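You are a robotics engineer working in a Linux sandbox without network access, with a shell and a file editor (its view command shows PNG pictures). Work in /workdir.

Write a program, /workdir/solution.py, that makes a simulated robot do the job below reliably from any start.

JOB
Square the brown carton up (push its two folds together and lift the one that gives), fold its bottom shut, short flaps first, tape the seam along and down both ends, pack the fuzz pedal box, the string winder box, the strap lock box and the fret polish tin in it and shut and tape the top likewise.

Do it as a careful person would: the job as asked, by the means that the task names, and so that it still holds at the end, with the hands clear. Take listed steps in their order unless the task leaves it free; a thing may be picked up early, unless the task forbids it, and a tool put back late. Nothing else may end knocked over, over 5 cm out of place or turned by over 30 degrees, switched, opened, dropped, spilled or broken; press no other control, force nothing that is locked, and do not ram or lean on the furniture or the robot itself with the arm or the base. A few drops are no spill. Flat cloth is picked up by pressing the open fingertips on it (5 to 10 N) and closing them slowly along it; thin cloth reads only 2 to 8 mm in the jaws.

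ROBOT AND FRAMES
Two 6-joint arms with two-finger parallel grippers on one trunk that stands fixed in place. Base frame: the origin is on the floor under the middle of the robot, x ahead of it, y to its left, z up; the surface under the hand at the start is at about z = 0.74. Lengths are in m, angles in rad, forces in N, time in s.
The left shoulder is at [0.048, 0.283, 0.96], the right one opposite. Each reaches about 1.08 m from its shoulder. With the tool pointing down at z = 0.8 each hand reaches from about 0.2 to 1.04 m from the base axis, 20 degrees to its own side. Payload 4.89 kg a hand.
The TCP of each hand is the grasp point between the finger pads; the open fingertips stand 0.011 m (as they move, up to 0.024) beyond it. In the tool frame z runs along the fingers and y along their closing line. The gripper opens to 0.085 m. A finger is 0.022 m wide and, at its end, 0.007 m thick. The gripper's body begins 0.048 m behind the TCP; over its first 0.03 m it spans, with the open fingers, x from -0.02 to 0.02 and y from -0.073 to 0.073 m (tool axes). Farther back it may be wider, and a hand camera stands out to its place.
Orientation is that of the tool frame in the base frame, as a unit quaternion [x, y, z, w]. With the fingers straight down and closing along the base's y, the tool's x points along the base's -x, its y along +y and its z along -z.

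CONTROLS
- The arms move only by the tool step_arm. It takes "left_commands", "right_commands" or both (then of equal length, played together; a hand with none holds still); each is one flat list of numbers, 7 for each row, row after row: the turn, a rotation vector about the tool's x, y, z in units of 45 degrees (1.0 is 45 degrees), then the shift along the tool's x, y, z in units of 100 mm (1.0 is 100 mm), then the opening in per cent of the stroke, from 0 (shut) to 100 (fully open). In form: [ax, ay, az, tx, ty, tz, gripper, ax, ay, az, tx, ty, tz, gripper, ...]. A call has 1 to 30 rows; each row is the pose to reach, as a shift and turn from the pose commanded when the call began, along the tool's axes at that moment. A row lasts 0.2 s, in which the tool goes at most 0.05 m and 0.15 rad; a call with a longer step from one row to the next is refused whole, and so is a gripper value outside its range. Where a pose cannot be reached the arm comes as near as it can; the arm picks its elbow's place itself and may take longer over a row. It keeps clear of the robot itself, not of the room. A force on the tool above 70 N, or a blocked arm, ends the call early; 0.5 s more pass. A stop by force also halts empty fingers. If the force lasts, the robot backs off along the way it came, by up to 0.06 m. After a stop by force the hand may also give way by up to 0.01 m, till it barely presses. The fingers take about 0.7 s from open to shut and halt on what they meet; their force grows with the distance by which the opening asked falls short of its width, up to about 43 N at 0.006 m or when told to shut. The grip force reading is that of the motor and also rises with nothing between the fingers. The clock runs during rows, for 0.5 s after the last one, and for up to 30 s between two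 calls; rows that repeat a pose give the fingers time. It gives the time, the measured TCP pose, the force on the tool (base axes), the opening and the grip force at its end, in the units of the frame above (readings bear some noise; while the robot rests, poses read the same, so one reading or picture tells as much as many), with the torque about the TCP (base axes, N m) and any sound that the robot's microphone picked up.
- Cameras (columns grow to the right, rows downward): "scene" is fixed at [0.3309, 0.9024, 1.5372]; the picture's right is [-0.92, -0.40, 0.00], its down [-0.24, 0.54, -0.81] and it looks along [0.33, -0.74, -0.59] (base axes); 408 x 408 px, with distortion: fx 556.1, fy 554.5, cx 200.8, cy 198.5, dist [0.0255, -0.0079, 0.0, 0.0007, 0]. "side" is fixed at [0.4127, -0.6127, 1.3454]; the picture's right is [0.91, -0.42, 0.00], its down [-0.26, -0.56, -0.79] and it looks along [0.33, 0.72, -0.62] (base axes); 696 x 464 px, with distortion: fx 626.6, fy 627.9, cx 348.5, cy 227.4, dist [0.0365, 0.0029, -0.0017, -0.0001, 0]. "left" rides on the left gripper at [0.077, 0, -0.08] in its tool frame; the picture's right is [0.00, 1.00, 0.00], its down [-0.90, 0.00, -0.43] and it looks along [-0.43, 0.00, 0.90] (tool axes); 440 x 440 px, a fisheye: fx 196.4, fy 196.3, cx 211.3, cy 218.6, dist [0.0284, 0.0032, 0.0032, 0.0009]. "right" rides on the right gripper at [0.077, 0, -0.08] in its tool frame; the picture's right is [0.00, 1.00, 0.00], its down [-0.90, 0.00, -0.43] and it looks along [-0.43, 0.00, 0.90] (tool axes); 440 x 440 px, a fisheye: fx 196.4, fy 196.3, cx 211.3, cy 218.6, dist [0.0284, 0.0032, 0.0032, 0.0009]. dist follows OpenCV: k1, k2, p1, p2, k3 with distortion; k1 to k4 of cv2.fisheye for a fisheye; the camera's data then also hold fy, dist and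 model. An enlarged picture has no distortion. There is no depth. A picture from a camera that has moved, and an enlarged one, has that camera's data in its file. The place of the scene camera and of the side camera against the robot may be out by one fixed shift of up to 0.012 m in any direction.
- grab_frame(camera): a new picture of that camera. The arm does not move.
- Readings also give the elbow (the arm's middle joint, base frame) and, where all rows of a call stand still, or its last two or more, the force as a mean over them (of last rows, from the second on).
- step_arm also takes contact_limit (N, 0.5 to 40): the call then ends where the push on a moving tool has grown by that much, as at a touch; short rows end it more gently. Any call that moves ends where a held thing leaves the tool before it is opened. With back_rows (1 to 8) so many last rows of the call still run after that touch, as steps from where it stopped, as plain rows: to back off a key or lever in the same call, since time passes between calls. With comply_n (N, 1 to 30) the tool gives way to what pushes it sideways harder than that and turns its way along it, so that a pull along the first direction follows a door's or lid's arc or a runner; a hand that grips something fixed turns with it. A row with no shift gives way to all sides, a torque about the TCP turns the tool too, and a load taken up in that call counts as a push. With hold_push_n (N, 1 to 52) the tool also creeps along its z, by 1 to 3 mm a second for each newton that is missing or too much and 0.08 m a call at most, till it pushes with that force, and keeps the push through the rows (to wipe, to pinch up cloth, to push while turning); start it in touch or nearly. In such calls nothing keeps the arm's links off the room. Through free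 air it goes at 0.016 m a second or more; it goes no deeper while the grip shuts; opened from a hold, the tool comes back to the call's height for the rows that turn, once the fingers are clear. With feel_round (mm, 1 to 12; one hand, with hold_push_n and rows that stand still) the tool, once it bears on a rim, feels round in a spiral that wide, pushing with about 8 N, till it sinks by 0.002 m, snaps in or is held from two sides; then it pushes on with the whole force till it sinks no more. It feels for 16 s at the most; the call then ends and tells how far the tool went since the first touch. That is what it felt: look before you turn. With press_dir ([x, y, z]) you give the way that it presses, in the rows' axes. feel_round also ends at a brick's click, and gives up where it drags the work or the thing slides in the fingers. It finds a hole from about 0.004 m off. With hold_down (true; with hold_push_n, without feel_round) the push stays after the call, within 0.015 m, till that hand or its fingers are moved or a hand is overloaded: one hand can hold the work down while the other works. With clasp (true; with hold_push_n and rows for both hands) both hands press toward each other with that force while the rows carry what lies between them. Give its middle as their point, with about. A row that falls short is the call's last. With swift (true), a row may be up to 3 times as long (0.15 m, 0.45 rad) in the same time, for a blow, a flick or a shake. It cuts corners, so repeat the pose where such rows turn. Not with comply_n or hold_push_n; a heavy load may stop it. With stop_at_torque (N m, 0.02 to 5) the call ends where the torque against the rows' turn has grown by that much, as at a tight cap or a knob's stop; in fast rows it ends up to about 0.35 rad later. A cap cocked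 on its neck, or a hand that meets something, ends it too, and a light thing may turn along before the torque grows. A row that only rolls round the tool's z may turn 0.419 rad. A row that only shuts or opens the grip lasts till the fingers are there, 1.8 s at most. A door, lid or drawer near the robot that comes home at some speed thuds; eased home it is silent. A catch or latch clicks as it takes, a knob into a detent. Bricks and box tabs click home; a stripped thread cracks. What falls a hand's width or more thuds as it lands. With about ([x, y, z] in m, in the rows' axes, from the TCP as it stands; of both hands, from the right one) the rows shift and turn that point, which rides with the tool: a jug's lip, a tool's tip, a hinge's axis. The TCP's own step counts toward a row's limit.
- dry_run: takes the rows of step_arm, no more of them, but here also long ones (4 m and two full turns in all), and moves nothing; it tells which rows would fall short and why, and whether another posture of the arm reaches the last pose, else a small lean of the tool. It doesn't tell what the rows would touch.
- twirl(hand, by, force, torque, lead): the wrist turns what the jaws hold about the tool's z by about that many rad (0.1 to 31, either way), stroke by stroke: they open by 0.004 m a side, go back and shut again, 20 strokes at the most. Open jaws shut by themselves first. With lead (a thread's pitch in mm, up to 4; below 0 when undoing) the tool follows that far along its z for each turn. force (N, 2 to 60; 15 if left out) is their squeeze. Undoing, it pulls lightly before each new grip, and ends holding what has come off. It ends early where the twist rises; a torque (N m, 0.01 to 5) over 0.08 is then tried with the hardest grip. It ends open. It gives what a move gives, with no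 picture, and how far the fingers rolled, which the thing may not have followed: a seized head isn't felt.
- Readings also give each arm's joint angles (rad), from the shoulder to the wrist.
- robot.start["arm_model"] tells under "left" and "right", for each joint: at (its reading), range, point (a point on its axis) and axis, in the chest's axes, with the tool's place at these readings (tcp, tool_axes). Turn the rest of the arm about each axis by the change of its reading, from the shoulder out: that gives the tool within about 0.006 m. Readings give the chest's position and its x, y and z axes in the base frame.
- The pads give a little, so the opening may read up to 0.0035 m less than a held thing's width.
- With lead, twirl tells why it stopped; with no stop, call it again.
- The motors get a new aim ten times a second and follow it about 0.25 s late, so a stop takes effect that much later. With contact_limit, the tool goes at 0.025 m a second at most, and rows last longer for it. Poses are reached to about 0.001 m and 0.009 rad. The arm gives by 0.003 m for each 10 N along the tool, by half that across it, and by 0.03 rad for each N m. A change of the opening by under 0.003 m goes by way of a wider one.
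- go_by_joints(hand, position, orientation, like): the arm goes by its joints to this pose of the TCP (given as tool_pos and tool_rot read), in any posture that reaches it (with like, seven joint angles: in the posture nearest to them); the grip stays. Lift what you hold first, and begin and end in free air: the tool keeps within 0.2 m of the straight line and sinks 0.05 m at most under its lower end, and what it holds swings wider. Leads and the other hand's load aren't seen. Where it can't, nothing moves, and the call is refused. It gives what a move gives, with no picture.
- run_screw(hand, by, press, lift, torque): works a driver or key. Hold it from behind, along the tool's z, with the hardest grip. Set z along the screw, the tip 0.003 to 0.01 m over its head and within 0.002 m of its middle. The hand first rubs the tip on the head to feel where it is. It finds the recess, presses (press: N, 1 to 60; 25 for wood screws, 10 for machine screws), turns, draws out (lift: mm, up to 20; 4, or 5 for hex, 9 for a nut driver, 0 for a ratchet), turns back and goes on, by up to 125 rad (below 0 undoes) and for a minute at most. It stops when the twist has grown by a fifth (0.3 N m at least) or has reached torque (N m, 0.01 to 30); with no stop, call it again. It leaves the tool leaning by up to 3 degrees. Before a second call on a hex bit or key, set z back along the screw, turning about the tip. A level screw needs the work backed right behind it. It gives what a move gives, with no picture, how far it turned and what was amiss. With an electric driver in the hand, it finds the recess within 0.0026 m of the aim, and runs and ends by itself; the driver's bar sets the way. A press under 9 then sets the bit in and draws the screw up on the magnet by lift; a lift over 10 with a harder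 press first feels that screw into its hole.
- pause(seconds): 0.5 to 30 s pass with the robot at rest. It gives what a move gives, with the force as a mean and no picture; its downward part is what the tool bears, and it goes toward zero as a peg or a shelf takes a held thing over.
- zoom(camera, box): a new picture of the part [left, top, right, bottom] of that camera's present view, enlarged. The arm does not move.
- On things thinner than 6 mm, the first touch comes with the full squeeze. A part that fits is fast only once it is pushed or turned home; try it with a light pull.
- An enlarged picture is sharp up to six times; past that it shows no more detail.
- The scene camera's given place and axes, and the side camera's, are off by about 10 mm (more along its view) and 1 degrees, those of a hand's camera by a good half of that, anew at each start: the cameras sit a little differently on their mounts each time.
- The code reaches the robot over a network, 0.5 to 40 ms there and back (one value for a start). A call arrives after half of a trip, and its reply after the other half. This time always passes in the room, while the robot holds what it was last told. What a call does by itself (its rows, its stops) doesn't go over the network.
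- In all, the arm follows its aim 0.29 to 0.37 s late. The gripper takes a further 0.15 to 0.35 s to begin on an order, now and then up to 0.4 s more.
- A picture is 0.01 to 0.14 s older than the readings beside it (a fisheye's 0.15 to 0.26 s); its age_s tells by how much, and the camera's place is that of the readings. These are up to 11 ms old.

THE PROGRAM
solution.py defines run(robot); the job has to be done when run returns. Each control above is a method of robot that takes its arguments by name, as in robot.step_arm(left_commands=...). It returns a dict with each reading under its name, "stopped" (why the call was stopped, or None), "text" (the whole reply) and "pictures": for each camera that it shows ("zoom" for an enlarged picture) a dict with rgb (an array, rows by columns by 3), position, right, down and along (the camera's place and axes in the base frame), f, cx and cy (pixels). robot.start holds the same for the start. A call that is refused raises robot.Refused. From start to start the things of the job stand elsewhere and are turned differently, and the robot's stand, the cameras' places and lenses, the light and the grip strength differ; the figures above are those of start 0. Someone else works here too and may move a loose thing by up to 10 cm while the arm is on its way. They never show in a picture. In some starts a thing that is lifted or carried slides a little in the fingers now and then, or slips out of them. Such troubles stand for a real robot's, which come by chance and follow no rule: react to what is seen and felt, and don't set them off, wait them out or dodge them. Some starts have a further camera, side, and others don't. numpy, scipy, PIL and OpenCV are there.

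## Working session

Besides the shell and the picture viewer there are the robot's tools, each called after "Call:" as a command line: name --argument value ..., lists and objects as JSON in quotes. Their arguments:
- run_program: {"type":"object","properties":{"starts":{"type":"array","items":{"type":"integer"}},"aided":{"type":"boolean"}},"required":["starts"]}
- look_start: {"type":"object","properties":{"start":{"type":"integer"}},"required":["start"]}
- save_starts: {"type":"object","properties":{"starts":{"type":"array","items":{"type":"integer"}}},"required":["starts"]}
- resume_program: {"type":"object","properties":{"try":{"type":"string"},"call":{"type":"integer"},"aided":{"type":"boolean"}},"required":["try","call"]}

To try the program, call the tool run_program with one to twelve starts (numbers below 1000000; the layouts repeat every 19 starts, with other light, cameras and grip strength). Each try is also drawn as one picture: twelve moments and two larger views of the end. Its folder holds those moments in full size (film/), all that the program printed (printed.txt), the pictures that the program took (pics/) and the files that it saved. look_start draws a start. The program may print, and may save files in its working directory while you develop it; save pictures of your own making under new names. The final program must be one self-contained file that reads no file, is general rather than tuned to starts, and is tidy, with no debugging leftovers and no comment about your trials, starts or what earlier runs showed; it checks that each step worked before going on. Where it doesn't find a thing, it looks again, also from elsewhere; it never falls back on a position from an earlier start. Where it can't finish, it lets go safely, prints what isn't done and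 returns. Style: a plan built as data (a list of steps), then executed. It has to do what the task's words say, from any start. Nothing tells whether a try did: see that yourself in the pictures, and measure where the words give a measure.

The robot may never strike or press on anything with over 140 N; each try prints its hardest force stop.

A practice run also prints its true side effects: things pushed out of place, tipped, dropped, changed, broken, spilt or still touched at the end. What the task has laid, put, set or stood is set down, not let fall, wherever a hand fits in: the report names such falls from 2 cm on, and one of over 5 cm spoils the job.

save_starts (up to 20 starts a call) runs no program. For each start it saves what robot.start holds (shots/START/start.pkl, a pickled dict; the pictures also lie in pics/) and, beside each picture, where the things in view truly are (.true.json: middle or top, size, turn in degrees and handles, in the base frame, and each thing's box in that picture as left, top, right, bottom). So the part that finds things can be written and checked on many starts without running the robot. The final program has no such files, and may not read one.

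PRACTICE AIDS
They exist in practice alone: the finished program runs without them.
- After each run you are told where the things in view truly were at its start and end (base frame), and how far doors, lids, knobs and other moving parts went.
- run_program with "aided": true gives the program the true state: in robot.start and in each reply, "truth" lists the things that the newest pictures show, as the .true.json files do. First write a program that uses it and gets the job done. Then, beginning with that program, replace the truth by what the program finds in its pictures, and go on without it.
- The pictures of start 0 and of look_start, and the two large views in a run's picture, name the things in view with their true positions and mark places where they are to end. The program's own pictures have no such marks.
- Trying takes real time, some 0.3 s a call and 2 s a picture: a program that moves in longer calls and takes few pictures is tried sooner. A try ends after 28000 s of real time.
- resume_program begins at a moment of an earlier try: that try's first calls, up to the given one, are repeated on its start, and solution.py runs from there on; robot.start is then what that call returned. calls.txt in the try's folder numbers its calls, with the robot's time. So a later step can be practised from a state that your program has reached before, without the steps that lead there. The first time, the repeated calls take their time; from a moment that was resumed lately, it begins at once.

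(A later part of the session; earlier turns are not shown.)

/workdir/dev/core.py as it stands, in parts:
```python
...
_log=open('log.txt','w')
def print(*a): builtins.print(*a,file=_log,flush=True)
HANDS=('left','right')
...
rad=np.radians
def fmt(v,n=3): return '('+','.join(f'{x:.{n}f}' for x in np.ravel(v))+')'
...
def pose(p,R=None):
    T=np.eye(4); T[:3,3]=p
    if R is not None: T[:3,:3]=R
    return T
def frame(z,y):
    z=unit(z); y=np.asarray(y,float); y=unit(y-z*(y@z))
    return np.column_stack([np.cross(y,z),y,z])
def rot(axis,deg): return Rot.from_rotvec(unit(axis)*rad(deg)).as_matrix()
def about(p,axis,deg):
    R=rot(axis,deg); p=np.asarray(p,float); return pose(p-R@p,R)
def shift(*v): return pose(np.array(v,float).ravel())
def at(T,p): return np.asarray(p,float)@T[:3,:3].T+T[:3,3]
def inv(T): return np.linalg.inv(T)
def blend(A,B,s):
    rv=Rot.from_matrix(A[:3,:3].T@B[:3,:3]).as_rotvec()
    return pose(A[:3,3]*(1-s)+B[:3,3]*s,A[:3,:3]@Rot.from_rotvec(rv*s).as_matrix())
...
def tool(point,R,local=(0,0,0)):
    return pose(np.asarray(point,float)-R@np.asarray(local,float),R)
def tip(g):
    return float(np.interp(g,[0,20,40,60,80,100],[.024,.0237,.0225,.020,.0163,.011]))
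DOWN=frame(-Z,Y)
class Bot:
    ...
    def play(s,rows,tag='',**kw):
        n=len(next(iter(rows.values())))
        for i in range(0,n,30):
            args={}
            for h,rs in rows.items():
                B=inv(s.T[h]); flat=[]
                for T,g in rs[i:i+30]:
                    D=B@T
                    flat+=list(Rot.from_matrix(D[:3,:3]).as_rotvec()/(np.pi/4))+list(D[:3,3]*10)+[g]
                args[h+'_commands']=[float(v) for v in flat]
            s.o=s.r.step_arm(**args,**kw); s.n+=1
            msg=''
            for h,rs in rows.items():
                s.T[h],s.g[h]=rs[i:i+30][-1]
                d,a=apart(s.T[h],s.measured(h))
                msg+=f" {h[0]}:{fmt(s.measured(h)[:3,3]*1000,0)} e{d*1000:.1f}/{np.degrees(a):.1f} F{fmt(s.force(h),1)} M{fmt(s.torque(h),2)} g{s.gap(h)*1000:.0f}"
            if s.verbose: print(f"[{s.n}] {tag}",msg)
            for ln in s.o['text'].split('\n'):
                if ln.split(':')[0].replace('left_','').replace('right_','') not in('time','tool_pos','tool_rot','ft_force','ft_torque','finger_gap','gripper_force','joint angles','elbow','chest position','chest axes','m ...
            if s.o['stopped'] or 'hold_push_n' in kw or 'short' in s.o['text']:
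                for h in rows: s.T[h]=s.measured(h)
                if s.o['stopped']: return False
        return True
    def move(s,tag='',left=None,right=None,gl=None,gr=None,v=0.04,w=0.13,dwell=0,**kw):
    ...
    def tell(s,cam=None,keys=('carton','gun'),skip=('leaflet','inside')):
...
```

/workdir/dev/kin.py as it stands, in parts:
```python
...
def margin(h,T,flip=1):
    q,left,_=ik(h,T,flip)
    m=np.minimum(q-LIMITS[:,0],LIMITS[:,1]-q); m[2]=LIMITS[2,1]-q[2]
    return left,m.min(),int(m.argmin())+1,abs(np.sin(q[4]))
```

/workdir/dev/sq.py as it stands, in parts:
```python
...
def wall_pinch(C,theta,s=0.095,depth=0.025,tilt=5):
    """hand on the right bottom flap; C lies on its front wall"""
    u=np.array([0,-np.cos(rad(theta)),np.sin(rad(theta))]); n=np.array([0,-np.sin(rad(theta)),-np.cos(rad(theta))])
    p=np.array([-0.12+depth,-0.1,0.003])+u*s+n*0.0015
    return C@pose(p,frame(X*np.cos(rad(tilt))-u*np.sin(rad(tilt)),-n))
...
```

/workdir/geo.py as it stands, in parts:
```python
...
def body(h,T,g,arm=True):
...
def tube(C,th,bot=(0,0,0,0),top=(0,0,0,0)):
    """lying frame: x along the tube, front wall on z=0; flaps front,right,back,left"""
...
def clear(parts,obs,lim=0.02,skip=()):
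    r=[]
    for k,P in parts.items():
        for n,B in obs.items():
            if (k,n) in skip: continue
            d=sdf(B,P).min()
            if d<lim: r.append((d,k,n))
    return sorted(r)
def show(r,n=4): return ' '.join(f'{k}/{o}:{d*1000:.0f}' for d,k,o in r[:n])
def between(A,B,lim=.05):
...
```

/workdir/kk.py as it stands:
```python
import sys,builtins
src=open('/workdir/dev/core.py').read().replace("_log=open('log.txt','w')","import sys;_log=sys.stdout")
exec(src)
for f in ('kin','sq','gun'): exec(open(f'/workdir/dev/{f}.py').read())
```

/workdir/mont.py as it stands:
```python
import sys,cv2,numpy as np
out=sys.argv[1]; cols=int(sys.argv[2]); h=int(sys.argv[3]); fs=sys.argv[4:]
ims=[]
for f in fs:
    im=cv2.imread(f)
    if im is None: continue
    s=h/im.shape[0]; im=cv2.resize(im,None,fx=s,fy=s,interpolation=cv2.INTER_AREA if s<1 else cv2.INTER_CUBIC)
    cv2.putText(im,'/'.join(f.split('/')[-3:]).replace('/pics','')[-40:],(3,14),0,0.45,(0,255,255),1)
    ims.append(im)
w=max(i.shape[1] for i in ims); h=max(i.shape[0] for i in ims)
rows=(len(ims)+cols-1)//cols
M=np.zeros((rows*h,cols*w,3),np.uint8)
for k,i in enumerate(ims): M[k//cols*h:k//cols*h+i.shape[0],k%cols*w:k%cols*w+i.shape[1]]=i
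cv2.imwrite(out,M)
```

Call:
resume_program --try "013_start0" --call 9 --aided true

```text
start 0: the program ran to its end; ended at 81 s after 29 calls; force stops 0; side effects: gear carton right bottom is still touched; picture: runs/015_start0/film.png
truly, at the start (base frame, m): brown carton middle [0.763, -0.03, 0.742], turned -90.0 degrees; fuzz pedal box middle [0.68, 0.146, 0.761], turned -159.0 degrees; brown carton inside top [0.718, -0.03, 0.813], turned -90.0 degrees; string winder box middle [0.904, 0.191, 0.755], turned -164.0 degrees; strap lock box middle [0.656, 0.241, 0.753], turned -92.0 degrees; fret polish tin middle [0.8, 0.198, 0.755], turned -60.0 degrees; bridge saddle middle [0.54, 0.355, 0.749], turned -90.0 degrees; brown carton back bottom flap middle [0.677, -0.17, 0.751], turned to 0.0 degrees (shut 90.0, open 0.0); bass knob middle [0.596, 0.355, 0.749], turned -90.0 degrees; brown carton right bottom flap middle [0.681, -0.2, 0.744], turned to -0.0 degrees (shut 90.0, open 0.0); brown carton back wall middle [0.763, -0.17, 0.751], turned to 178.0 degrees (shut 90.0, open 0.0); brown carton right wall middle [0.763, -0.2, 0.744], turned to 2.0 degrees (shut 90.0, open 0.0); bridge saddle middle [0.54, 0.41, 0.749], turned -90.0 degrees; bridge thumb nut middle [0.596, 0.41, 0.75], turned -90.0 degrees; bass knob middle [0.652, 0.41, 0.749], turned -90.0 degrees; red tape gun middle [0.809, -0.373, 0.769], turned 5.0 degrees
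truly, at the end (base frame, m): brown carton middle [0.696, -0.078, 0.742], turned -90.0 degrees; fuzz pedal box middle [0.678, 0.165, 0.761], turned -160.0 degrees; brown carton inside top [0.651, -0.078, 0.813], turned -90.0 degrees; string winder box middle [0.904, 0.191, 0.755], turned -164.0 degrees; strap lock box middle [0.656, 0.241, 0.753], turned -92.0 degrees; fret polish tin middle [0.8, 0.198, 0.755], turned -60.0 degrees; brown carton right bottom flap middle [0.613, -0.182, 0.813], turned to -0.7 degrees (shut 90.0, open 0.0); brown carton front bottom flap middle [0.61, -0.078, 0.742], turned to 0.1 degrees (shut 90.0, open 0.0); brown carton right wall middle [0.695, -0.182, 0.814], turned to 88.2 degrees (shut 90.0, open 0.0); brown carton back bottom flap middle [0.61, -0.082, 0.885], turned to 0.0 degrees (shut 90.0, open 0.0); brown carton back wall middle [0.696, -0.082, 0.885], turned to 91.8 degrees (shut 90.0, open 0.0); brown carton right top flap middle [0.778, -0.183, 0.813], turned to -0.0 degrees (shut 90.0, open 0.0); brown carton left bottom flap middle [0.614, 0.022, 0.814], turned to 0.0 degrees (shut 90.0, open 0.0); brown carton front top flap middle [0.782, -0.079, 0.742], turned to 0.3 degrees (shut 90.0, open 0.0); brown carton left wall middle [0.697, 0.021, 0.814], turned to 88.2 degrees (shut 90.0, open 0.0); bass knob middle [0.596, 0.355, 0.749], turned -90.0 degrees
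truly, parts that move: brown carton back bottom flap turns from 90 (shut) to 0 (open) degrees: 0 at the start, 0 to 0 on the way, 0 at the end; brown carton right bottom flap turns from 90 (shut) to 0 (open) degrees: -0 at the start, -1 to 6.3 on the way, -0.7 at the end; brown carton back wall turns from 90 (shut) to 0 (open) degrees: 178 at the start, 45 to 178 on the way, 91.8 at the end; brown carton right wall turns from 90 (shut) to 0 (open) degrees: 2 at the start, 2 to 135 on the way, 88.2 at the end; brown carton right top flap turns from 90 (shut) to 0 (open) degrees: -0 at the start, -0 to -0 on the way, -0 at the end; brown carton back top flap turns from 90 (shut) to 0 (open) degrees: 0 at the start, 0 to 0 on the way, 0 at the end; brown carton front bottom flap turns from 90 (shut) to 0 (open) degrees: 0.1 at the start, -2.8 to 0.9 on the way, 0.1 at the end; brown carton left bottom flap turns from 90 (shut) to 0 (open) degrees: 0 at the start, 0 to 0 on the way, 0 at the end
```

```bash
cd /workdir; d=$(ls -d runs/* | tail -1); cut -c1-200 $d/log.txt; ./show . 4 320
```

```text
   TRUTH C@[0.692, -0.08, 0.742],y-89.0,t0 babo=0 bato=0 baW=151 ribo=-0 rito=-0 riW=29 red tape gun@[0.809, -0.373, 0.769],y5.0,t0
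[2] round  r:(521,-226,784) e15.5/4.4 F(0.2,-0.3,0.3) M(0.01,0.00,-0.03) g21
    >> right hand out of reach, approached as far as the arm can: row 14 (row 14: joint 4 at its end (1 is at the shoulder); short by 0.014 m and 0.087 rad)
[3] in  r:(579,-217,760) e1.3/0.3 F(0.7,0.1,0.2) M(-0.04,-0.02,0.00) g21
[5] pinch  r:(579,-217,760) e1.1/0.3 F(0.1,0.5,0.8) M(0.14,-0.06,0.07) g3
   TRUTH C@[0.692, -0.08, 0.742],y-89.0,t0 babo=0 bato=0 baW=151 frbo=0 frto=0 lebo=0 leW=29 ribo=-0 rito=-0 riW=29
[6] roll  r:(579,-183,784) e1.5/0.4 F(0.3,-0.9,0.8) M(0.18,-0.03,-0.04) g3
   TRUTH babo=0 baW=91 frbo=0 frto=0 lebo=0 leW=89 ribo=-0 rito=-0 riW=89
[8] roll  r:(579,-212,770) e1.4/0.2 F(-0.2,0.1,0.1) M(0.07,0.00,-0.01) g3
   TRUTH baW=135 leW=45 riW=45
[9] let  r:(579,-212,770) e1.4/0.2 F(0.1,-0.2,0.1) M(0.05,-0.03,0.03) g34
   TRUTH C@[0.691, -0.082, 0.742],y-89.0,t0 babo=0 bato=0 baW=144 frbo=0 frto=0 lebo=0 leW=36 ribo=-0 rito=-0 riW=36
[10] re  r:(579,-217,765) e1.4/0.3 F(-0.8,0.0,1.7) M(-0.01,-0.01,0.03) g33
[11] pinch  r:(580,-217,764) e1.3/0.4 F(-0.2,0.5,1.4) M(0.10,-0.06,0.10) g4
[12] roll  r:(578,-171,781) e1.2/0.2 F(0.3,-0.1,0.7) M(0.17,-0.01,-0.01) g4
   TRUTH babo=0 baW=70 frbo=1 frto=0 lebo=0 leW=110 ribo=-1 rito=-0 riW=110
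[14] roll  r:(579,-200,779) e1.2/0.5 F(-0.0,-0.1,-0.1) M(0.00,0.08,0.02) g4
   TRUTH baW=115 leW=65 riW=65
[15] let  r:(579,-200,779) e1.3/0.2 F(-0.1,-0.2,-0.0) M(0.04,0.02,0.00) g34
   TRUTH C@[0.693, -0.081, 0.742],y-90.0,t0 babo=0 bato=0 baW=128 frbo=1 frto=0 lebo=0 leW=52 ribo=-0 rito=-0 riW=52
[16] re  r:(578,-207,773) e1.7/0.3 F(-0.7,-0.5,0.1) M(0.00,0.03,-0.02) g34
[17] pinch  r:(578,-207,774) e1.5/0.2 F(-0.1,0.1,-0.1) M(0.03,-0.02,-0.01) g4
[18] roll  r:(579,-157,775) e0.6/0.1 F(-0.4,-0.4,2.4) M(0.12,-0.11,-0.07) g4
   TRUTH babo=0 baW=50 frbo=1 frto=0 lebo=0 leW=130 ribo=-0 rito=-0 riW=130
[20] roll  r:(578,-186,783) e0.7/0.4 F(0.1,0.2,2.7) M(0.07,-0.13,-0.01) g4
   TRUTH baW=95 leW=85 riW=85
[21] let  r:(578,-186,782) e1.0/0.1 F(0.0,-0.0,0.6) M(0.02,-0.02,-0.02) g34
   TRUTH C@[0.694, -0.08, 0.742],y-90.0,t0 babo=0 bato=0 baW=107 frbo=1 frto=0 lebo=0 leW=73 ribo=0 rito=-0 riW=73
[22] re  r:(579,-193,780) e1.4/0.2 F(-0.7,-0.7,0.4) M(0.01,-0.04,0.01) g34
[23] pinch  r:(579,-193,780) e1.3/0.2 F(-0.2,-0.2,0.2) M(0.00,0.04,-0.02) g4
[24] roll  r:(579,-146,768) e3.6/2.7 F(-0.9,-3.9,14.6) M(1.46,-0.16,0.25) g9
   TRUTH babo=0 baW=45 frbo=-3 frto=0 lebo=0 leW=135 ribo=6 rito=-0 riW=135
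[26] roll  r:(580,-170,782) e0.6/0.4 F(-0.2,0.3,-0.2) M(0.04,-0.03,-0.01) g3
   TRUTH baW=75 leW=105 riW=105
[27] let  r:(579,-171,782) e0.9/0.3 F(-0.3,-0.2,-0.0) M(-0.02,-0.04,-0.01) g34
   TRUTH C@[0.696, -0.079, 0.742],y-90.0,t0 babo=0 baW=92 frbo=0 frto=0 lebo=0 leW=88 ribo=0 rito=-0 riW=88
[28] re  r:(582,-181,783) e0.6/0.4 F(0.0,-0.2,0.5) M(0.00,0.03,-0.01) g34
[29] pinch  r:(582,-181,783) e0.5/0.3 F(0.1,0.2,-0.0) M(0.06,0.03,0.02) g4
runs/015_start0
```

```bash
cd /workdir; tail -3 runs/015_start0/calls.txt; cat > dev/st.py <<'EOF'
LIE=pose([0,0.07,0.1205],np.column_stack([-Z,X,-Y]))
def short_finger(S,zr,side,a,r=0.052,lean=0):
    """closed finger on the short flap at x=side*0.0985, flap folded in by a"""
    a=rad(a); u=np.array([-side*np.sin(a),0,np.cos(a)]); n=np.array([side*np.cos(a),0,np.sin(a)])
    p=np.array([side*0.0985,0,zr])+u*r+n*0.0015
    k=np.clip(np.cos(a)/0.3,-1,1)
    return S@tool(p+X*side*0.011*k,rot(X,lean)@DOWN,[0,0,tip(0)])
def long_hold(S,zr,out,x=0.0,r=0.062,pitch=0):
    u=np.array([0,np.sin(rad(out)),np.cos(rad(out))])
    return S@pose(np.array([x,0.0685,zr])+u*r,rot(X,-out)@rot(Y,-pitch)@DOWN)
EOF
echo "for f in ('st',): exec(open(f'/workdir/dev/{f}.py').read())" >> kk.py
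python3 -c "
from geo import *
C=pose([0.696,-0.079,0.74]); wp=lambda C,a: wall_pinch(C,a,0.04,0.006,35)
S=pose([.73,-.11,.74]); G=inv(C)@wp(C,90)
print(fmt(margin('right',S@LIE@G),2))
for out in (0,40):
  L=long_hold(S,.171,out); print(fmt(margin('left',L),2))
for side,fl in((-1,1),(1,3)):
 for a in(0,30,60,90,120,140):
  bot=[-40,90,0,0]; bot[fl]=a
  obs=tube(S@LIE,90,bot); T=short_finger(S,.171,side,a,lean=10)
  print(side,a,show(clear(body('right',T,0),obs,.015)),fmt(margin('right',T),2),show(between(body('right',T,0),body('left',L,0)),2))
"
```

```text
36 77.3 s step_arm
37 78.6 s step_arm
38 81.1 s step_arm
(0.29,1.13,3.00,0.82)
(0.07,1.13,2.00,1.00)
(0.18,1.31,2.00,0.78)
-1 0 pad/rightB:-0 link/rightB:5 (0.25,1.25,3.00,0.99) 
-1 30 pad/rightB:-1 link/rightB:10 (0.23,1.32,3.00,0.99) 
-1 60 pad/rightB:-1 (0.22,1.35,3.00,0.99) 
-1 90 pad/rightB:-1 link/backB:9 (0.21,1.38,3.00,0.99) 
-1 120 link/backB:-1 pad/rightB:-1 body/backB:7 (0.22,1.36,3.00,0.99) 
-1 140 link/backB:-1 pad/rightB:-1 body/backB:4 link/rightB:13 (0.23,1.31,3.00,0.99) 
1 0 pad/leftB:-0 link/leftB:5 (0.06,1.10,2.00,0.99) 
1 30 pad/leftB:-1 link/leftB:10 (0.08,1.17,2.00,0.99) 
1 60 pad/leftB:-1 (0.11,1.22,2.00,0.99) 
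1 90 pad/leftB:-1 link/backB:9 (0.13,1.25,2.00,0.99) 
1 120 link/backB:-1 pad/leftB:-1 body/backB:7 (0.14,1.24,2.00,0.99) 
1 140 link/backB:-1 pad/leftB:-1 body/backB:4 link/leftB:13 (0.14,1.20,2.00,0.99) 
```

```bash
cd /workdir; cat > dev/e5.py <<'EOF'
def run(robot):
    b=Bot(robot,dict(left=100,right=0))
    C=pose([0.696,-0.079,0.74]); G=inv(C)@wall_pinch(C,88,0.04,0.006,35)
    S=pose([.73,-.11,.74])
    b.move('left off',left=pose([.6,.25,1.1],frame([.2,-.5,-.8],Y)))
    b.move('lift',right=shift(-.03,0,.06)@C@G,v=.02); b.tell('left')
    b.move('turn',right=[shift(-.03,0,.12)@S@about([0,0,.1],Z,90)@about([0,0,.1],X,45)@LIE@G,shift(0,0,.04)@S@LIE@G],v=.02); b.tell('left')
    b.move('set',right=shift(0,0,-.003)@S@LIE@G,v=.01,contact_limit=3); b.tell()
    b.move('let',gr=25,dwell=3)
    b.move('up',right=shift(0,0,.06)@b.T['right']); b.tell('right')
    L=long_hold(S,.171,0)
    b.move('over',left=shift(0,0,.06)@L,gl=40,right=shift(-.06,-.1,0.02)@b.T['right'],gr=0)
    b.move('down',left=L,v=.02); b.move('pinch',gl=0,dwell=3);b.tell()
    b.move('out',left=[long_hold(S,.171,a) for a in(10,20,30,35)],v=.01);b.tell('right')
    F=lambda a,side=-1,r=.052: short_finger(S,.171,side,a,r)
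    b.move('to',right=[shift(-.02,0,.07)@F(0),shift(-.02,0,0)@F(0)])
    prev=0
    for top,dw in((45,0),(90,0),(90,25),(115,0),(135,0),(135,25)):
        b.move(f'fold{top}',right=[F(a) for a in np.linspace(prev,top,8)],v=.01,dwell=2+dw); b.tell(keys=('bottom flap','wall'))
        prev=max(0,top-70)
        b.move('back',right=[F(a) for a in np.linspace(top,prev,8)],v=.01,dwell=3); b.tell('right')
EOF
./mk dev/sq.py dev/st.py dev/e5.py
```

```text
(no output)
```

Call:
resume_program --try "015_start0" --call 38 --aided true

```text
start 0: the program crashed; ended at 89 s after 5 calls; force stops 0; side effects: gear carton right bottom is still touched; picture: runs/016_start0/film.png
truly, at the start (base frame, m): brown carton middle [0.763, -0.03, 0.742], turned -90.0 degrees; fuzz pedal box middle [0.68, 0.146, 0.761], turned -159.0 degrees; brown carton inside top [0.718, -0.03, 0.813], turned -90.0 degrees; string winder box middle [0.904, 0.191, 0.755], turned -164.0 degrees; strap lock box middle [0.656, 0.241, 0.753], turned -92.0 degrees; fret polish tin middle [0.8, 0.198, 0.755], turned -60.0 degrees; bridge saddle middle [0.54, 0.355, 0.749], turned -90.0 degrees; brown carton back bottom flap middle [0.677, -0.17, 0.751], turned to 0.0 degrees (shut 90.0, open 0.0); bass knob middle [0.596, 0.355, 0.749], turned -90.0 degrees; brown carton right bottom flap middle [0.681, -0.2, 0.744], turned to -0.0 degrees (shut 90.0, open 0.0); brown carton back wall middle [0.763, -0.17, 0.751], turned to 178.0 degrees (shut 90.0, open 0.0); brown carton right wall middle [0.763, -0.2, 0.744], turned to 2.0 degrees (shut 90.0, open 0.0); bridge saddle middle [0.54, 0.41, 0.749], turned -90.0 degrees; bridge thumb nut middle [0.596, 0.41, 0.75], turned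 -90.0 degrees; bass knob middle [0.652, 0.41, 0.749], turned -90.0 degrees; red tape gun middle [0.809, -0.373, 0.769], turned 5.0 degrees
truly, at the end (base frame, m): brown carton middle [0.656, -0.109, 0.89], turned -85.0 degrees; fuzz pedal box middle [0.678, 0.165, 0.761], turned -160.0 degrees; brown carton inside top [0.729, -0.099, 0.93], turned -85.0 degrees; string winder box middle [0.904, 0.191, 0.755], turned -164.0 degrees; strap lock box middle [0.656, 0.241, 0.753], turned -92.0 degrees; fret polish tin middle [0.8, 0.198, 0.755], turned -60.0 degrees; brown carton right bottom flap middle [0.74, -0.208, 0.979], turned to -5.3 degrees (shut 90.0, open 0.0); brown carton right wall middle [0.737, -0.213, 0.896], turned to 83.1 degrees (shut 90.0, open 0.0); brown carton front bottom flap middle [0.66, -0.101, 0.975], turned to 0.1 degrees (shut 90.0, open 0.0); brown carton back bottom flap middle [0.803, -0.105, 0.97], turned to 0.0 degrees (shut 90.0, open 0.0); brown carton back wall middle [0.799, -0.114, 0.884], turned to 96.9 degrees (shut 90.0, open 0.0); brown carton right top flap middle [0.733, -0.221, 0.815], turned to 0.2 degrees (shut 90.0, open 0.0); brown carton left bottom flap middle [0.722, -0.002, 0.959], turned to 0.0 degrees (shut 90.0, open 0.0); brown carton front top flap middle [0.653, -0.118, 0.804], turned to 1.4 degrees (shut 90.0, open 0.0); brown carton left wall middle [0.719, -0.011, 0.877], turned to 83.1 degrees (shut 90.0, open 0.0); brown carton back top flap middle [0.796, -0.123, 0.798], turned to 0.0 degrees (shut 90.0, open 0.0)
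truly, parts that move: brown carton back bottom flap turns from 90 (shut) to 0 (open) degrees: 0 at the start, 0 to 0 on the way, 0 at the end; brown carton right bottom flap turns from 90 (shut) to 0 (open) degrees: -0 at the start, -5.3 to 6.3 on the way, -5.3 at the end; brown carton back wall turns from 90 (shut) to 0 (open) degrees: 178 at the start, 45 to 178 on the way, 96.9 at the end; brown carton right wall turns from 90 (shut) to 0 (open) degrees: 2 at the start, 2 to 135 on the way, 83.1 at the end; brown carton right top flap turns from 90 (shut) to 0 (open) degrees: -0 at the start, -0 to 0.2 on the way, 0.2 at the end; brown carton back top flap turns from 90 (shut) to 0 (open) degrees: 0 at the start, 0 to 0 on the way, 0 at the end; brown carton front bottom flap turns from 90 (shut) to 0 (open) degrees: 0.1 at the start, -2.8 to 0.9 on the way, 0.1 at the end; brown carton left bottom flap turns from 90 (shut) to 0 (open) degrees: 0 at the start, 0 to 0 on the way, 0 at the end
Traceback (most recent call last):
  File "solution.py", line 156, in run
    b.move('turn',right=[shift(-.03,0,.12)@S@about([0,0,.1],Z,90)@about([0,0,.1],X,45)@LIE@G,shift(0,0,.04)@S@LIE@G],v=.02); b.tell('left')
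    ~~~~~~^^^^^^^^^^^^^^^^^^^^^^^^^^^^^^^^^^^^^^^^^^^^^^^^^^^^^^^^^^^^^^^^^^^^^^^^^^^^^^^^^^^^^^^^^^^^^^^^^^^^^^^^^^^^^^^^^
  File "solution.py", line 84, in move
    return s.play(rows,tag,**kw)
           ~~~~~~^^^^^^^^^^^^^^^
  File "solution.py", line 57, in play
    s.o=s.r.step_arm(**args,**kw); s.n+=1
        ~~~~~~~~~~~~^^^^^^^^^^^^^
Refused: row 1 steps farther than a row can; nothing moved
```

```bash
cd /workdir; d=$(ls -d runs/* | tail -1); cut -c1-200 $d/log.txt | sed 's/red tape gun.*//'; python3 mont.py v/a.png 5 260 $(ls $d/pics/*.png | tail -10)
```

```text
[1] left off  l:(598,249,1100) e2.3/0.3 F(0.2,-0.1,-0.4) M(0.00,0.01,-0.01) g85
[2] lift  r:(550,-180,842) e2.3/0.2 F(0.1,0.7,-0.2) M(-0.02,0.09,0.02) g4
   TRUTH C@[0.665, -0.084, 0.771],y-91.0,t17 babo=0 bato=0 baW=109 frbo=0 lebo=0 leto=0 leW=71 ribo=-1 rito=-0 riW=71
[4] turn  r:(712,-206,1010) e110.6/71.2 F(0.1,-0.8,-0.8) M(-0.12,-0.03,-0.03) g4
    >> right hand out of reach, approached as far as the arm can: row 14 (row 14: the arm is stretched; short by 0.003 m and 0.017 rad)
```

View /workdir/v/a.png

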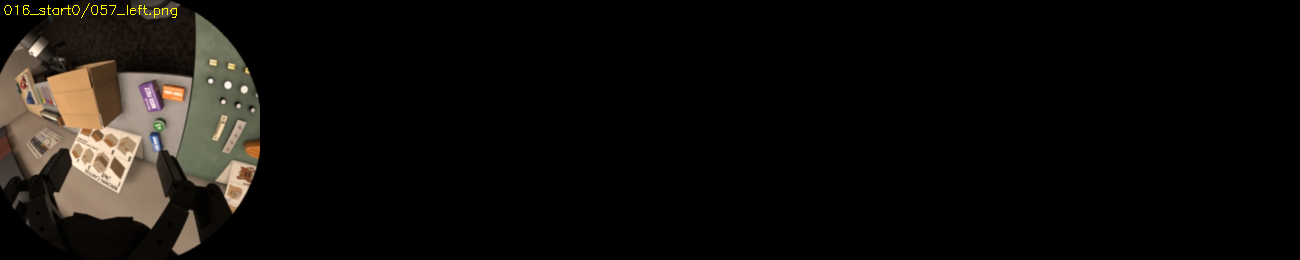

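```bash
cd /workdir; cat >> dev/st.py <<'EOF'
def carry(Ks,G,centre,n=8):
    c=shift(centre)
    return [blend(A@c,B@c,s)@inv(c)@G for A,B in zip(Ks,Ks[1:]) for s in np.linspace(0,1,n+1)[1:]]
EOF
python3 - <<'EOF'
import re
s=open('/workdir/dev/e5.py').read()
s=s.replace("[shift(-.03,0,.12)@S@about([0,0,.1],Z,90)@about([0,0,.1],X,45)@LIE@G,shift(0,0,.04)@S@LIE@G]","carry([shift(-.03,0,.1)@C,shift(-.03,0,.06)@S@LIE,shift(0,0,.025)@S@LIE],G,[0,0,.07])")
s=s.replace("shift(-.03,0,.06)@C@G,v=.02); b.tell('left')","shift(-.03,0,.1)@C@G,v=.02)")
open('/workdir/dev/e5.py','w').write(s)
s=open('/workdir/dev/core.py').read()
s=s.replace("""                if s.o['stopped']: return False""","""                if s.o['stopped'] or 'short' in s.o['text']: return False""")
open('/workdir/dev/core.py','w').write(s)
EOF
python3 -c "
from geo import *
C=pose([0.696,-0.079,0.74]); G=inv(C)@wall_pinch(C,88,0.04,0.006,35);S=pose([.73,-.11,.74])
for T in carry([shift(-.03,0,.1)@C,shift(-.03,0,.06)@S@LIE,shift(0,0,.025)@S@LIE],G,[0,0,.07],5): print(fmt(margin('right',T),2),end=' ')
"; ./mk dev/sq.py dev/st.py dev/e5.py
cat > lg <<'EOF'
#!/bin/bash
# lg [npics] [cols] [height]: log of the last run and a montage of its last pictures
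cd /workdir; d=$(ls -d runs/* | tail -1); echo $d $(tail -1 $d/calls.txt); cut -c1-${W:-200} $d/log.txt | sed 's/red tape gun.*//' | grep -vE "${V:-^$}"
[ -n "$1" ] && python3 mont.py v/a.png ${2:-4} ${3:-320} $(ls $d/pics/*.png | tail -$1); true
EOF
chmod +x lg
```

```text
Traceback (most recent call last):
  File "<string>", line 4, in <module>
    for T in carry([shift(-.03,0,.1)@C,shift(-.03,0,.06)@S@LIE,shift(0,0,.025)@S@LIE],G,[0,0,.07],5): print(fmt(margin('right',T),2),end=' ')
                                                                                                      ~~~~~^^^^^^^^^^^^^^^^^^^^^^^^^^^^^^^^^^
TypeError: print() got an unexpected keyword argument 'end'
```

Call:
resume_program --try "015_start0" --call 38 --aided true

```text
start 0: the program ran to its end; ended at 150 s after 34 calls; force stops 6, the hardest at 88 N; side effects: gear carton right bottom is still touched; gear carton front bottom is still touched; picture: runs/017_start0/film.png
truly, at the start (base frame, m): brown carton middle [0.763, -0.03, 0.742], turned -90.0 degrees; fuzz pedal box middle [0.68, 0.146, 0.761], turned -159.0 degrees; brown carton inside top [0.718, -0.03, 0.813], turned -90.0 degrees; string winder box middle [0.904, 0.191, 0.755], turned -164.0 degrees; strap lock box middle [0.656, 0.241, 0.753], turned -92.0 degrees; fret polish tin middle [0.8, 0.198, 0.755], turned -60.0 degrees; bridge saddle middle [0.54, 0.355, 0.749], turned -90.0 degrees; brown carton back bottom flap middle [0.677, -0.17, 0.751], turned to 0.0 degrees (shut 90.0, open 0.0); bass knob middle [0.596, 0.355, 0.749], turned -90.0 degrees; brown carton right bottom flap middle [0.681, -0.2, 0.744], turned to -0.0 degrees (shut 90.0, open 0.0); brown carton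 back wall middle [0.763, -0.17, 0.751], turned to 178.0 degrees (shut 90.0, open 0.0); brown carton right wall middle [0.763, -0.2, 0.744], turned to 2.0 degrees (shut 90.0, open 0.0); bridge saddle middle [0.54, 0.41, 0.749], turned -90.0 degrees; bridge thumb nut middle [0.596, 0.41, 0.75], turned -90.0 degrees; bass knob middle [0.652, 0.41, 0.749], turned -90.0 degrees; red tape gun middle [0.809, -0.373, 0.769], turned 5.0 degrees
truly, at the end (base frame, m): brown carton middle [0.756, 0.055, 0.858], turned -166.0 degrees; fuzz pedal box middle [0.678, 0.165, 0.761], turned -160.0 degrees; brown carton inside top [0.773, -0.014, 0.905], turned -166.0 degrees; string winder box middle [0.904, 0.191, 0.755], turned -164.0 degrees; strap lock box middle [0.656, 0.241, 0.753], turned -92.0 degrees; fret polish tin middle [0.8, 0.198, 0.755], turned -60.0 degrees; brown carton front bottom flap middle [0.759, 0.042, 0.942], turned to 23.6 degrees (shut 90.0, open 0.0); brown carton right bottom flap middle [0.679, -0.037, 0.942], turned to 0.0 degrees (shut 90.0, open 0.0); brown carton back bottom flap middle [0.8, -0.08, 0.948], turned to 0.0 degrees (shut 90.0, open 0.0); brown carton right wall middle [0.68, -0.039, 0.86], turned to 94.0 degrees (shut 90.0, open 0.0); brown carton left bottom flap middle [0.878, 0.013, 0.942], turned to -1.3 degrees (shut 90.0, open 0.0); brown carton back wall middle [0.801, -0.082, 0.861], turned to 86.0 degrees (shut 90.0, open 0.0); brown carton left wall middle [0.877, 0.011, 0.86], turned to 94.0 degrees (shut 90.0, open 0.0); brown carton right top flap middle [0.679, -0.041, 0.778], turned to -1.4 degrees (shut 90.0, open 0.0); brown carton front top flap middle [0.759, 0.043, 0.774], turned to 16.9 degrees (shut 90.0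, open 0.0); brown carton back top flap middle [0.801, -0.085, 0.775], turned to -1.6 degrees (shut 90.0, open 0.0)
truly, parts that move: brown carton back bottom flap turns from 90 (shut) to 0 (open) degrees: 0 at the start, 0 to 0 on the way, 0 at the end; brown carton right bottom flap turns from 90 (shut) to 0 (open) degrees: -0 at the start, -8.6 to 0.7 on the way, 0 at the end; brown carton back wall turns from 90 (shut) to 0 (open) degrees: 178 at the start, 65.2 to 178 on the way, 86 at the end; brown carton right wall turns from 90 (shut) to 0 (open) degrees: 2 at the start, 2 to 114.8 on the way, 94 at the end; brown carton front bottom flap turns from 90 (shut) to 0 (open) degrees: 0.1 at the start, 0.1 to 37.4 on the way, 23.6 at the end; brown carton right top flap turns from 90 (shut) to 0 (open) degrees: -0 at the start, -12.8 to -0 on the way, -1.4 at the end; brown carton left bottom flap turns from 90 (shut) to 0 (open) degrees: 0 at the start, -2.9 to 0 on the way, -1.3 at the end; brown carton front top flap turns from 90 (shut) to 0 (open) degrees: 0.3 at the start, 0.3 to 22.4 on the way, 16.9 at the end
```

```bash
cd /workdir; ./lg 9 5 260
```

```text
runs/017_start0 72 149.8 s grab_frame
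[1] left off  l:(598,249,1100) e2.3/0.3 F(0.0,-0.3,-0.3) M(0.01,0.00,0.00) g85
[2] lift  r:(550,-180,880) e3.9/0.3 F(0.4,0.7,-0.7) M(-0.06,0.12,0.01) g4
[3] turn  r:(618,-83,1008) e1.5/0.3 F(0.3,0.1,-1.0) M(0.00,0.09,0.03) g4
[4] turn  r:(627,-83,998) e1.3/0.3 F(0.5,0.4,-0.5) M(-0.03,0.07,0.01) g4
   TRUTH C@[0.721, -0.012, 0.877],y-163.0,t92 babo=0 bato=0 baW=109 frbo=0 frto=0 lebo=0 leW=71 ribo=-5 rito=-0 riW=71
[6] set  r:(627,-83,975) e3.5/0.2 F(0.1,0.5,0.1) M(-0.01,0.01,-0.01) g4
    >> stopped in row 3 (right hand): the force on the tool changed by as much as was asked; the commanded pose now lies on the row's line, as far along as the tool got
   TRUTH C@[0.725, -0.013, 0.861],y-163.0,t90 babo=0 bato=0 baW=109 frbo=0 frto=0 lebo=0 leW=71 ribo=-0 rito=-0 riW=71
[7] let  r:(627,-83,975) e0.0/0.2 F(0.1,-0.0,0.1) M(0.00,0.01,0.03) g21
[8] up  r:(626,-82,1034) e1.3/0.2 F(0.3,-0.5,-0.2) M(-0.01,-0.04,0.00) g21
   TRUTH C@[0.725, -0.013, 0.861],y-163.0,t90 babo=0 bato=0 baW=109 frbo=0 frto=0 lebo=0 leW=71 ribo=-0 rito=-0 riW=71
[10] over  l:(723,-44,1032) e7.4/0.6 F(-0.5,0.7,-0.9) M(0.03,0.03,-0.01) g34 r:(568,-185,1053) e2.8/0.2 F(0.0,0.1,-0.1) M(-0.02,0.02,0.00) g0
[11] down  l:(725,-43,971) e5.7/0.5 F(0.2,0.8,-0.3) M(0.02,-0.01,0.02) g34
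[12] pinch  l:(726,-42,971) e4.7/0.5 F(-0.0,-0.1,0.1) M(0.01,-0.01,0.01) g0
   TRUTH C@[0.724, 0.003, 0.861],y-163.0,t90 babo=0 bato=0 baW=100 frbo=13 frto=4 lebo=-1 leto=-1 leW=80 ribo=-0 riW=80
[13] out  l:(726,-7,966) e6.5/0.2 F(-3.8,-1.2,8.9) M(0.20,-0.02,0.07) g0
   TRUTH C@[0.718, 0.038, 0.856],y-163.0,t80 babo=0 bato=0 baW=99 frbo=37 frto=14 lebo=-3 leto=-1 leW=81 ribo=-0 riW=81
[15] to  r:(600,-113,988) e3.5/0.2 F(0.6,-0.4,0.4) M(0.01,-0.02,0.00) g0
[16] fold45  r:(657,-111,977) e4.7/0.7 F(-0.5,-2.0,12.1) M(0.19,-0.14,-0.02) g0
   TRUTH babo=0 baW=84 frbo=35 lebo=-2 leW=96 ribo=-1 riW=96
[17] back  r:(620,-112,988) e2.6/0.0 F(-0.1,-0.1,-0.1) M(-0.01,-0.02,0.00) g0
   TRUTH C@[0.72, 0.039, 0.855],y-163.0,t80 babo=0 bato=0 baW=93 frbo=37 frto=15 lebo=-2 leW=87 ribo=-1 rito=-1 riW=87
[19] fold90  r:(684,-111,956) e19.3/2.7 F(-9.1,-6.1,36.3) M(0.99,-0.58,0.15) g0
   TRUTH babo=0 baW=66 frbo=22 lebo=-1 leW=114 ribo=-7 riW=114
[20] back  r:(637,-111,984) e0.7/0.0 F(-0.4,-0.1,0.1) M(-0.01,0.00,-0.03) g0
   TRUTH C@[0.721, 0.044, 0.856],y-166.0,t83 babo=0 bato=-1 baW=92 frbo=37 frto=16 lebo=-1 leW=88 ribo=-1 rito=-2 riW=88
[22] fold90  r:(685,-112,956) e19.8/2.5 F(-1.9,-7.3,36.0) M(0.99,-0.40,0.04) g0
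[23] fold90  r:(685,-111,956) e19.8/2.6 F(-1.8,-6.6,35.7) M(0.99,-0.38,0.03) g0
   TRUTH babo=0 baW=65 frbo=24 lebo=-1 leW=115 ribo=-8 riW=115
[24] back  r:(637,-110,985) e0.5/0.0 F(0.0,-0.0,0.0) M(0.00,0.00,0.00) g0
   TRUTH C@[0.722, 0.046, 0.856],y-167.0,t84 babo=0 bato=-2 baW=92 frbo=36 frto=17 lebo=-1 leW=88 ribo=-0 rito=-3 riW=88
[26] fold115  r:(687,-110,955) e41.2/5.4 F(-6.6,-4.0,6.2) M(0.25,-0.22,0.14) g0
    >> stopped in row 16 (right hand): the force on the tool passed its limit at 80 N (the readings are from after the stop); the commanded pose is now the measured one
   TRUTH babo=0 baW=66 frbo=27 lebo=-1 leW=114 ribo=-9 riW=114
[27] back  r:(688,-109,955) e36.8/5.8 F(-3.8,-3.1,6.7) M(0.23,-0.16,0.13) g0
    >> stopped in row 6 (right hand): the force on the tool passed its limit at 84 N (the readings are from after the stop); the commanded pose is now the measured one
   TRUTH C@[0.729, 0.046, 0.857],y-168.0,t88 babo=0 bato=-4 baW=67 frbo=26 frto=19 lebo=-1 leW=113 ribo=-8 rito=-5 riW=113
[29] fold135  r:(684,-109,964) e64.8/1.2 F(-1.3,-0.8,6.1) M(-0.06,0.07,0.03) g0
    >> stopped in row 14 (right hand): the force on the tool passed its limit at 83 N (the readings are from after the stop); the commanded pose is now the measured one
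   TRUTH babo=0 baW=86 frbo=26 lebo=-1 leW=94 ribo=1 riW=94
[30] back  r:(685,-108,964) e18.9/2.9 F(-0.3,-1.3,3.9) M(0.01,0.04,0.03) g0
    >> stopped in row 6 (right hand): the force on the tool passed its limit at 88 N (the readings are from after the stop); the commanded pose is now the measured one
   TRUTH C@[0.754, 0.054, 0.858],y-166.0,t89 babo=0 bato=-2 baW=86 frbo=26 frto=17 lebo=-1 leW=94 ribo=-0 rito=-1 riW=94
[32] fold135  r:(689,-108,964) e65.2/2.3 F(0.1,-0.7,2.8) M(-0.06,0.01,0.00) g0
    >> stopped in row 9 (right hand): the force on the tool passed its limit at 77 N (the readings are from after the stop); the commanded pose is now the measured one
   TRUTH babo=0 baW=86 frbo=25 lebo=-1 leW=94 ribo=1 riW=94
[33] back  r:(688,-108,964) e22.2/3.8 F(-1.2,-0.4,3.4) M(-0.01,0.00,0.06) g0
    >> stopped in row 6 (right hand): the force on the tool passed its limit at 86 N (the readings are from after the stop); the commanded pose is now the measured one
   TRUTH C@[0.756, 0.054, 0.858],y-166.0,t89 babo=0 bato=-2 baW=86 frbo=24 frto=17 lebo=-1 leW=94 ribo=-0 rito=-1 riW=94
```

View /workdir/v/a.png

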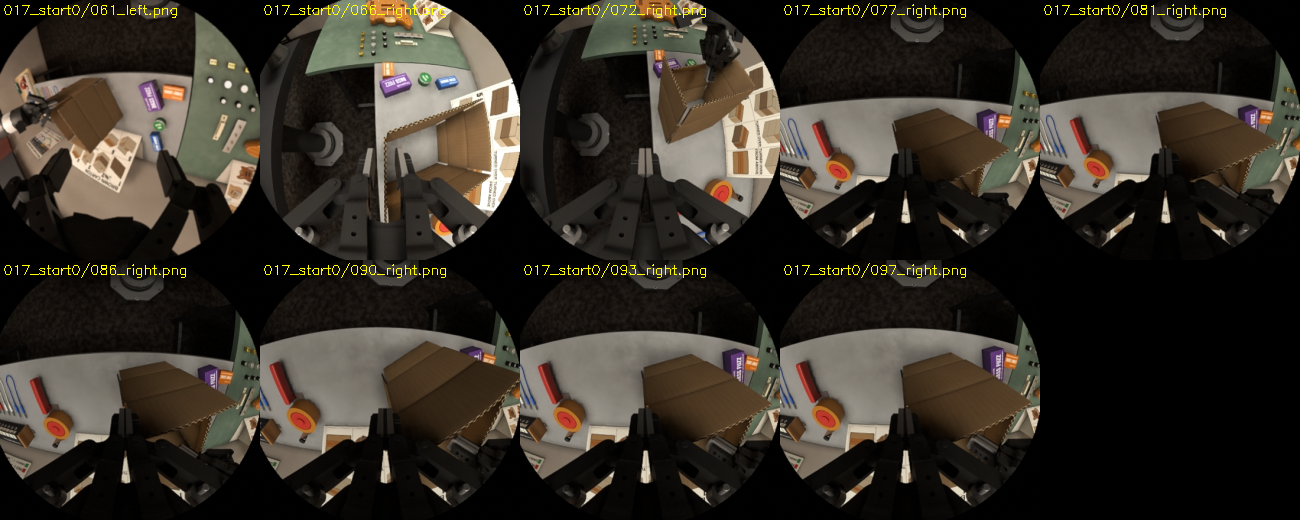

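```bash
cd /workdir; sed -i 's/^def print(\*a): builtins.print(\*a,file=_log,flush=True)/def print(*a,**k): builtins.print(*a,file=_log,flush=True,**k)/' dev/core.py
cat >> dev/st.py <<'EOF'
def tip_up(C,S,n=16):
    """carton poses from lying to standing, its far lower edge on the bench"""
    E=shift(0.1205,0,0); A=C@E; B=S@LIE@E
    y0=np.degrees(np.arctan2(C[1,0],C[0,0])); y1=np.degrees(np.arctan2(S[1,0],S[0,0]))-90
    out=[]
    for s in np.linspace(0,1,n+1):
        k=np.clip((s-0.15)/0.85,0,1); R=rot(Z,y0+(y1-y0)*k)@rot(Y,90*min(1,s/0.9))
        K=pose([0,0,0],R)@inv(E); c=at(K,[0,0,.07])
        want=at(C,[0,0,.07])*(1-s)+at(S@LIE,[0,0,.07])*s
        out.append(shift(want[0]-c[0],want[1]-c[1],0.74+0.001+0.006*np.clip((s-.65)/.15,0,1))@K)
    return out
def flap_finger(S,zr,out,a,yaw=0,along=0.0,press=0.0015):
    """closed finger riding the edge of the flap on side out (unit x or y), folded in by a"""
    out=np.array(out,float); w=0.0985 if abs(out[0])>.5 else 0.0685
    R=rot(Z,yaw)@DOWN; half=0.011 if abs(R[:,0]@out)>.7 else 0.007
    r=0.07-press*np.clip((60-a)/30,0,1); a_=rad(a)
    inward=np.interp(a,[0,50,90,135],[0,0,-0.008,-0.004])+r*np.sin(a_)
    z=r*np.cos(a_)+0.0015*np.sin(a_) if a<=90 else -(inward-half)*np.tan(a_-np.pi/2)+0.0015
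    p=out*(w-inward)+Z*(zr+z)+np.cross(Z,out)*along
    return S@tool(p,R,[0,0,tip(0)])
def truth_stand(b,zr=0.171):
    tr={t['name']:t for t in b.truth}; c=tr['brown carton inside']
    return pose([c['top'][0],c['top'][1],.74],rot(Z,(c['yaw']+90)%180-90))
EOF
cat > dev/e5.py <<'EOF'
def run(robot):
    b=Bot(robot,dict(left=100,right=0))
    C=pose([0.696,-0.079,0.74]); G=inv(C)@wall_pinch(C,88,0.04,0.006,35)
    S=pose([.73,-.11,.74])
    b.move('left off',left=pose([.62,.16,1.08],frame([.2,-.6,-.75],[1,0.2,0])))
    b.move('again',right=[wall_pinch(C,a,0.04,0.006,35) for a in(100,110,120,130,134)],dwell=10);b.tell(keys=('wall',))
    b.move('again',right=[wall_pinch(C,a,0.04,0.006,35) for a in(120,110,100,90)],dwell=1);b.tell(keys=('wall',))
    G=inv(C)@wall_pinch(C,90,0.04,0.006,35)
    b.move('turn',right=[K@G for K in tip_up(C,S)],v=.02); b.tell('left')
    b.move('set',right=shift(0,0,-.003)@S@LIE@G,v=.005,contact_limit=3); b.tell()
    b.move('let',gr=25,dwell=3)
    b.move('up',right=shift(0,0,.06)@b.T['right']); b.tell('left')
    for out in(-X,X):
        S=truth_stand(b)
        F=lambda a: flap_finger(S,.171,out,a)
        b.move('to',right=shift(0,0,.03)@F(0),gr=0)
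        b.move('touch',right=F(0),v=.01,dwell=2)
        prev=0
        for top,dw in((20,0),(45,0),(90,0),(115,0),(135,0),(135,25)) if out[0]<0 else ((135,0),):
            if not b.move(f'fold{top}',right=[F(a) for a in np.arange(prev,top+1,5)],v=.01,dwell=2+dw): return
            b.tell(keys=('bottom flap','wall','carton'))
            prev=top
            if top<90: continue
            prev=max(0,top-65)
            b.move('back',right=[F(a) for a in np.linspace(top,prev,8)],v=.01,dwell=3); b.tell('left' if top==135 else None)
        b.move('up',right=pose([*b.T['right'][:2,3],1.04],DOWN))
EOF
./mk dev/sq.py dev/st.py dev/e5.py
python3 -c "
from geo import *
C=pose([0.696,-0.079,0.74]); G=inv(C)@wall_pinch(C,88,0.04,0.006,35);S=pose([.73,-.11,.74])
for K in tip_up(C,S,8): print(fmt(margin('right',K@G),2),fmt(at(K,[.12,.1,0])),fmt(at(K,[.12,-.1,0])),fmt(at(K,[.12,.1,.14])))
print(margin('left',pose([.62,.16,1.08],frame([.2,-.6,-.75],[1,0.2,0]))))
"
```

```text
(0.48,0.57,3.00,0.98) (0.816,0.021,0.741) (0.816,-0.179,0.741) (0.816,0.021,0.881)
(0.49,0.55,3.00,0.99) (0.802,0.017,0.741) (0.802,-0.183,0.741) (0.833,0.017,0.878)
(0.44,0.68,3.00,0.97) (0.801,-0.003,0.741) (0.764,-0.200,0.741) (0.859,-0.014,0.868)
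(0.36,0.89,3.00,0.98) (0.797,-0.020,0.741) (0.716,-0.203,0.741) (0.875,-0.055,0.852)
(0.30,1.10,3.00,1.00) (0.792,-0.029,0.741) (0.671,-0.188,0.741) (0.878,-0.093,0.831)
(0.25,1.24,3.00,0.99) (0.790,-0.029,0.741) (0.636,-0.157,0.741) (0.869,-0.125,0.806)
(0.24,1.28,3.00,0.94) (0.795,-0.025,0.745) (0.616,-0.114,0.745) (0.855,-0.146,0.782)
(0.27,1.20,3.00,0.84) (0.808,-0.020,0.747) (0.614,-0.066,0.747) (0.840,-0.156,0.754)
(0.29,1.11,3.00,0.82) (0.830,-0.040,0.747) (0.630,-0.040,0.747) (0.830,-0.180,0.747)
(np.float64(0.32065254161837947), np.float64(1.023532880498298), 3, np.float64(0.7847374686941442))
```

Call:
resume_program --try "015_start0" --call 38 --aided true

```text
start 0: the program ran to its end; ended at 163 s after 32 calls; force stops 0; side effects: none; picture: runs/018_start0/film.png
truly, at the start (base frame, m): brown carton middle [0.763, -0.03, 0.742], turned -90.0 degrees; fuzz pedal box middle [0.68, 0.146, 0.761], turned -159.0 degrees; brown carton inside top [0.718, -0.03, 0.813], turned -90.0 degrees; string winder box middle [0.904, 0.191, 0.755], turned -164.0 degrees; strap lock box middle [0.656, 0.241, 0.753], turned -92.0 degrees; fret polish tin middle [0.8, 0.198, 0.755], turned -60.0 degrees; bridge saddle middle [0.54, 0.355, 0.749], turned -90.0 degrees; brown carton back bottom flap middle [0.677, -0.17, 0.751], turned to 0.0 degrees (shut 90.0, open 0.0); bass knob middle [0.596, 0.355, 0.749], turned -90.0 degrees; brown carton right bottom flap middle [0.681, -0.2, 0.744], turned to -0.0 degrees (shut 90.0, open 0.0); brown carton back wall middle [0.763, -0.17, 0.751], turned to 178.0 degrees (shut 90.0, open 0.0); brown carton right wall middle [0.763, -0.2, 0.744], turned to 2.0 degrees (shut 90.0, open 0.0);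 bridge saddle middle [0.54, 0.41, 0.749], turned -90.0 degrees; bridge thumb nut middle [0.596, 0.41, 0.75], turned -90.0 degrees; bass knob middle [0.652, 0.41, 0.749], turned -90.0 degrees; red tape gun middle [0.809, -0.373, 0.769], turned 5.0 degrees
truly, at the end (base frame, m): brown carton middle [0.744, -0.032, 0.861], turned -174.0 degrees; fuzz pedal box middle [0.678, 0.165, 0.761], turned -160.0 degrees; brown carton inside top [0.751, -0.104, 0.906], turned -174.0 degrees; string winder box middle [0.904, 0.191, 0.755], turned -164.0 degrees; strap lock box middle [0.656, 0.241, 0.753], turned -92.0 degrees; fret polish tin middle [0.8, 0.198, 0.755], turned -60.0 degrees; brown carton front bottom flap middle [0.744, -0.032, 0.948], turned to -0.5 degrees (shut 90.0, open 0.0); brown carton back bottom flap middle [0.752, -0.176, 0.948], turned to 0.0 degrees (shut 90.0, open 0.0); brown carton left bottom flap middle [0.817, -0.096, 0.923], turned to 64.9 degrees (shut 90.0, open 0.0); brown carton right bottom flap middle [0.648, -0.114, 0.944], turned to 1.2 degrees (shut 90.0, open 0.0); brown carton back wall middle [0.752, -0.176, 0.861], turned to 92.8 degrees (shut 90.0, open 0.0); brown carton right wall middle [0.647, -0.114, 0.861], turned to 87.2 degrees (shut 90.0, open 0.0); brown carton left top flap middle [0.85, -0.094, 0.779], turned to -0.0 degrees (shut 90.0, open 0.0); brown carton front top flap middle [0.744, -0.032, 0.775], turned to 0.5 degrees (shut 90.0, open 0.0); brown carton back top flap middle [0.752, -0.175, 0.775], turned to 1.1 degrees (shut 90.0, open 0.0); brown carton right top flap middle [0.647, -0.114, 0.779], turned to 0.0 degrees (shut 90.0, open 0.0)
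truly, parts that move: brown carton back bottom flap turns from 90 (shut) to 0 (open) degrees: 0 at the start, 0 to 0 on the way, 0 at the end; brown carton right bottom flap turns from 90 (shut) to 0 (open) degrees: -0 at the start, -1.8 to 1.2 on the way, 1.2 at the end; brown carton back wall turns from 90 (shut) to 0 (open) degrees: 178 at the start, 46.3 to 178 on the way, 92.8 at the end; brown carton right wall turns from 90 (shut) to 0 (open) degrees: 2 at the start, 2 to 133.7 on the way, 87.2 at the end; brown carton front bottom flap turns from 90 (shut) to 0 (open) degrees: 0.1 at the start, -0.5 to 0.5 on the way, -0.5 at the end; brown carton right top flap turns from 90 (shut) to 0 (open) degrees: -0 at the start, -0 to -0 on the way, 0 at the end; brown carton left bottom flap turns from 90 (shut) to 0 (open) degrees: 0 at the start, 0 to 122.9 on the way, 64.9 at the end; brown carton front top flap turns from 90 (shut) to 0 (open) degrees: 0.3 at the start, 0.3 to 1.3 on the way, 0.5 at the end
```

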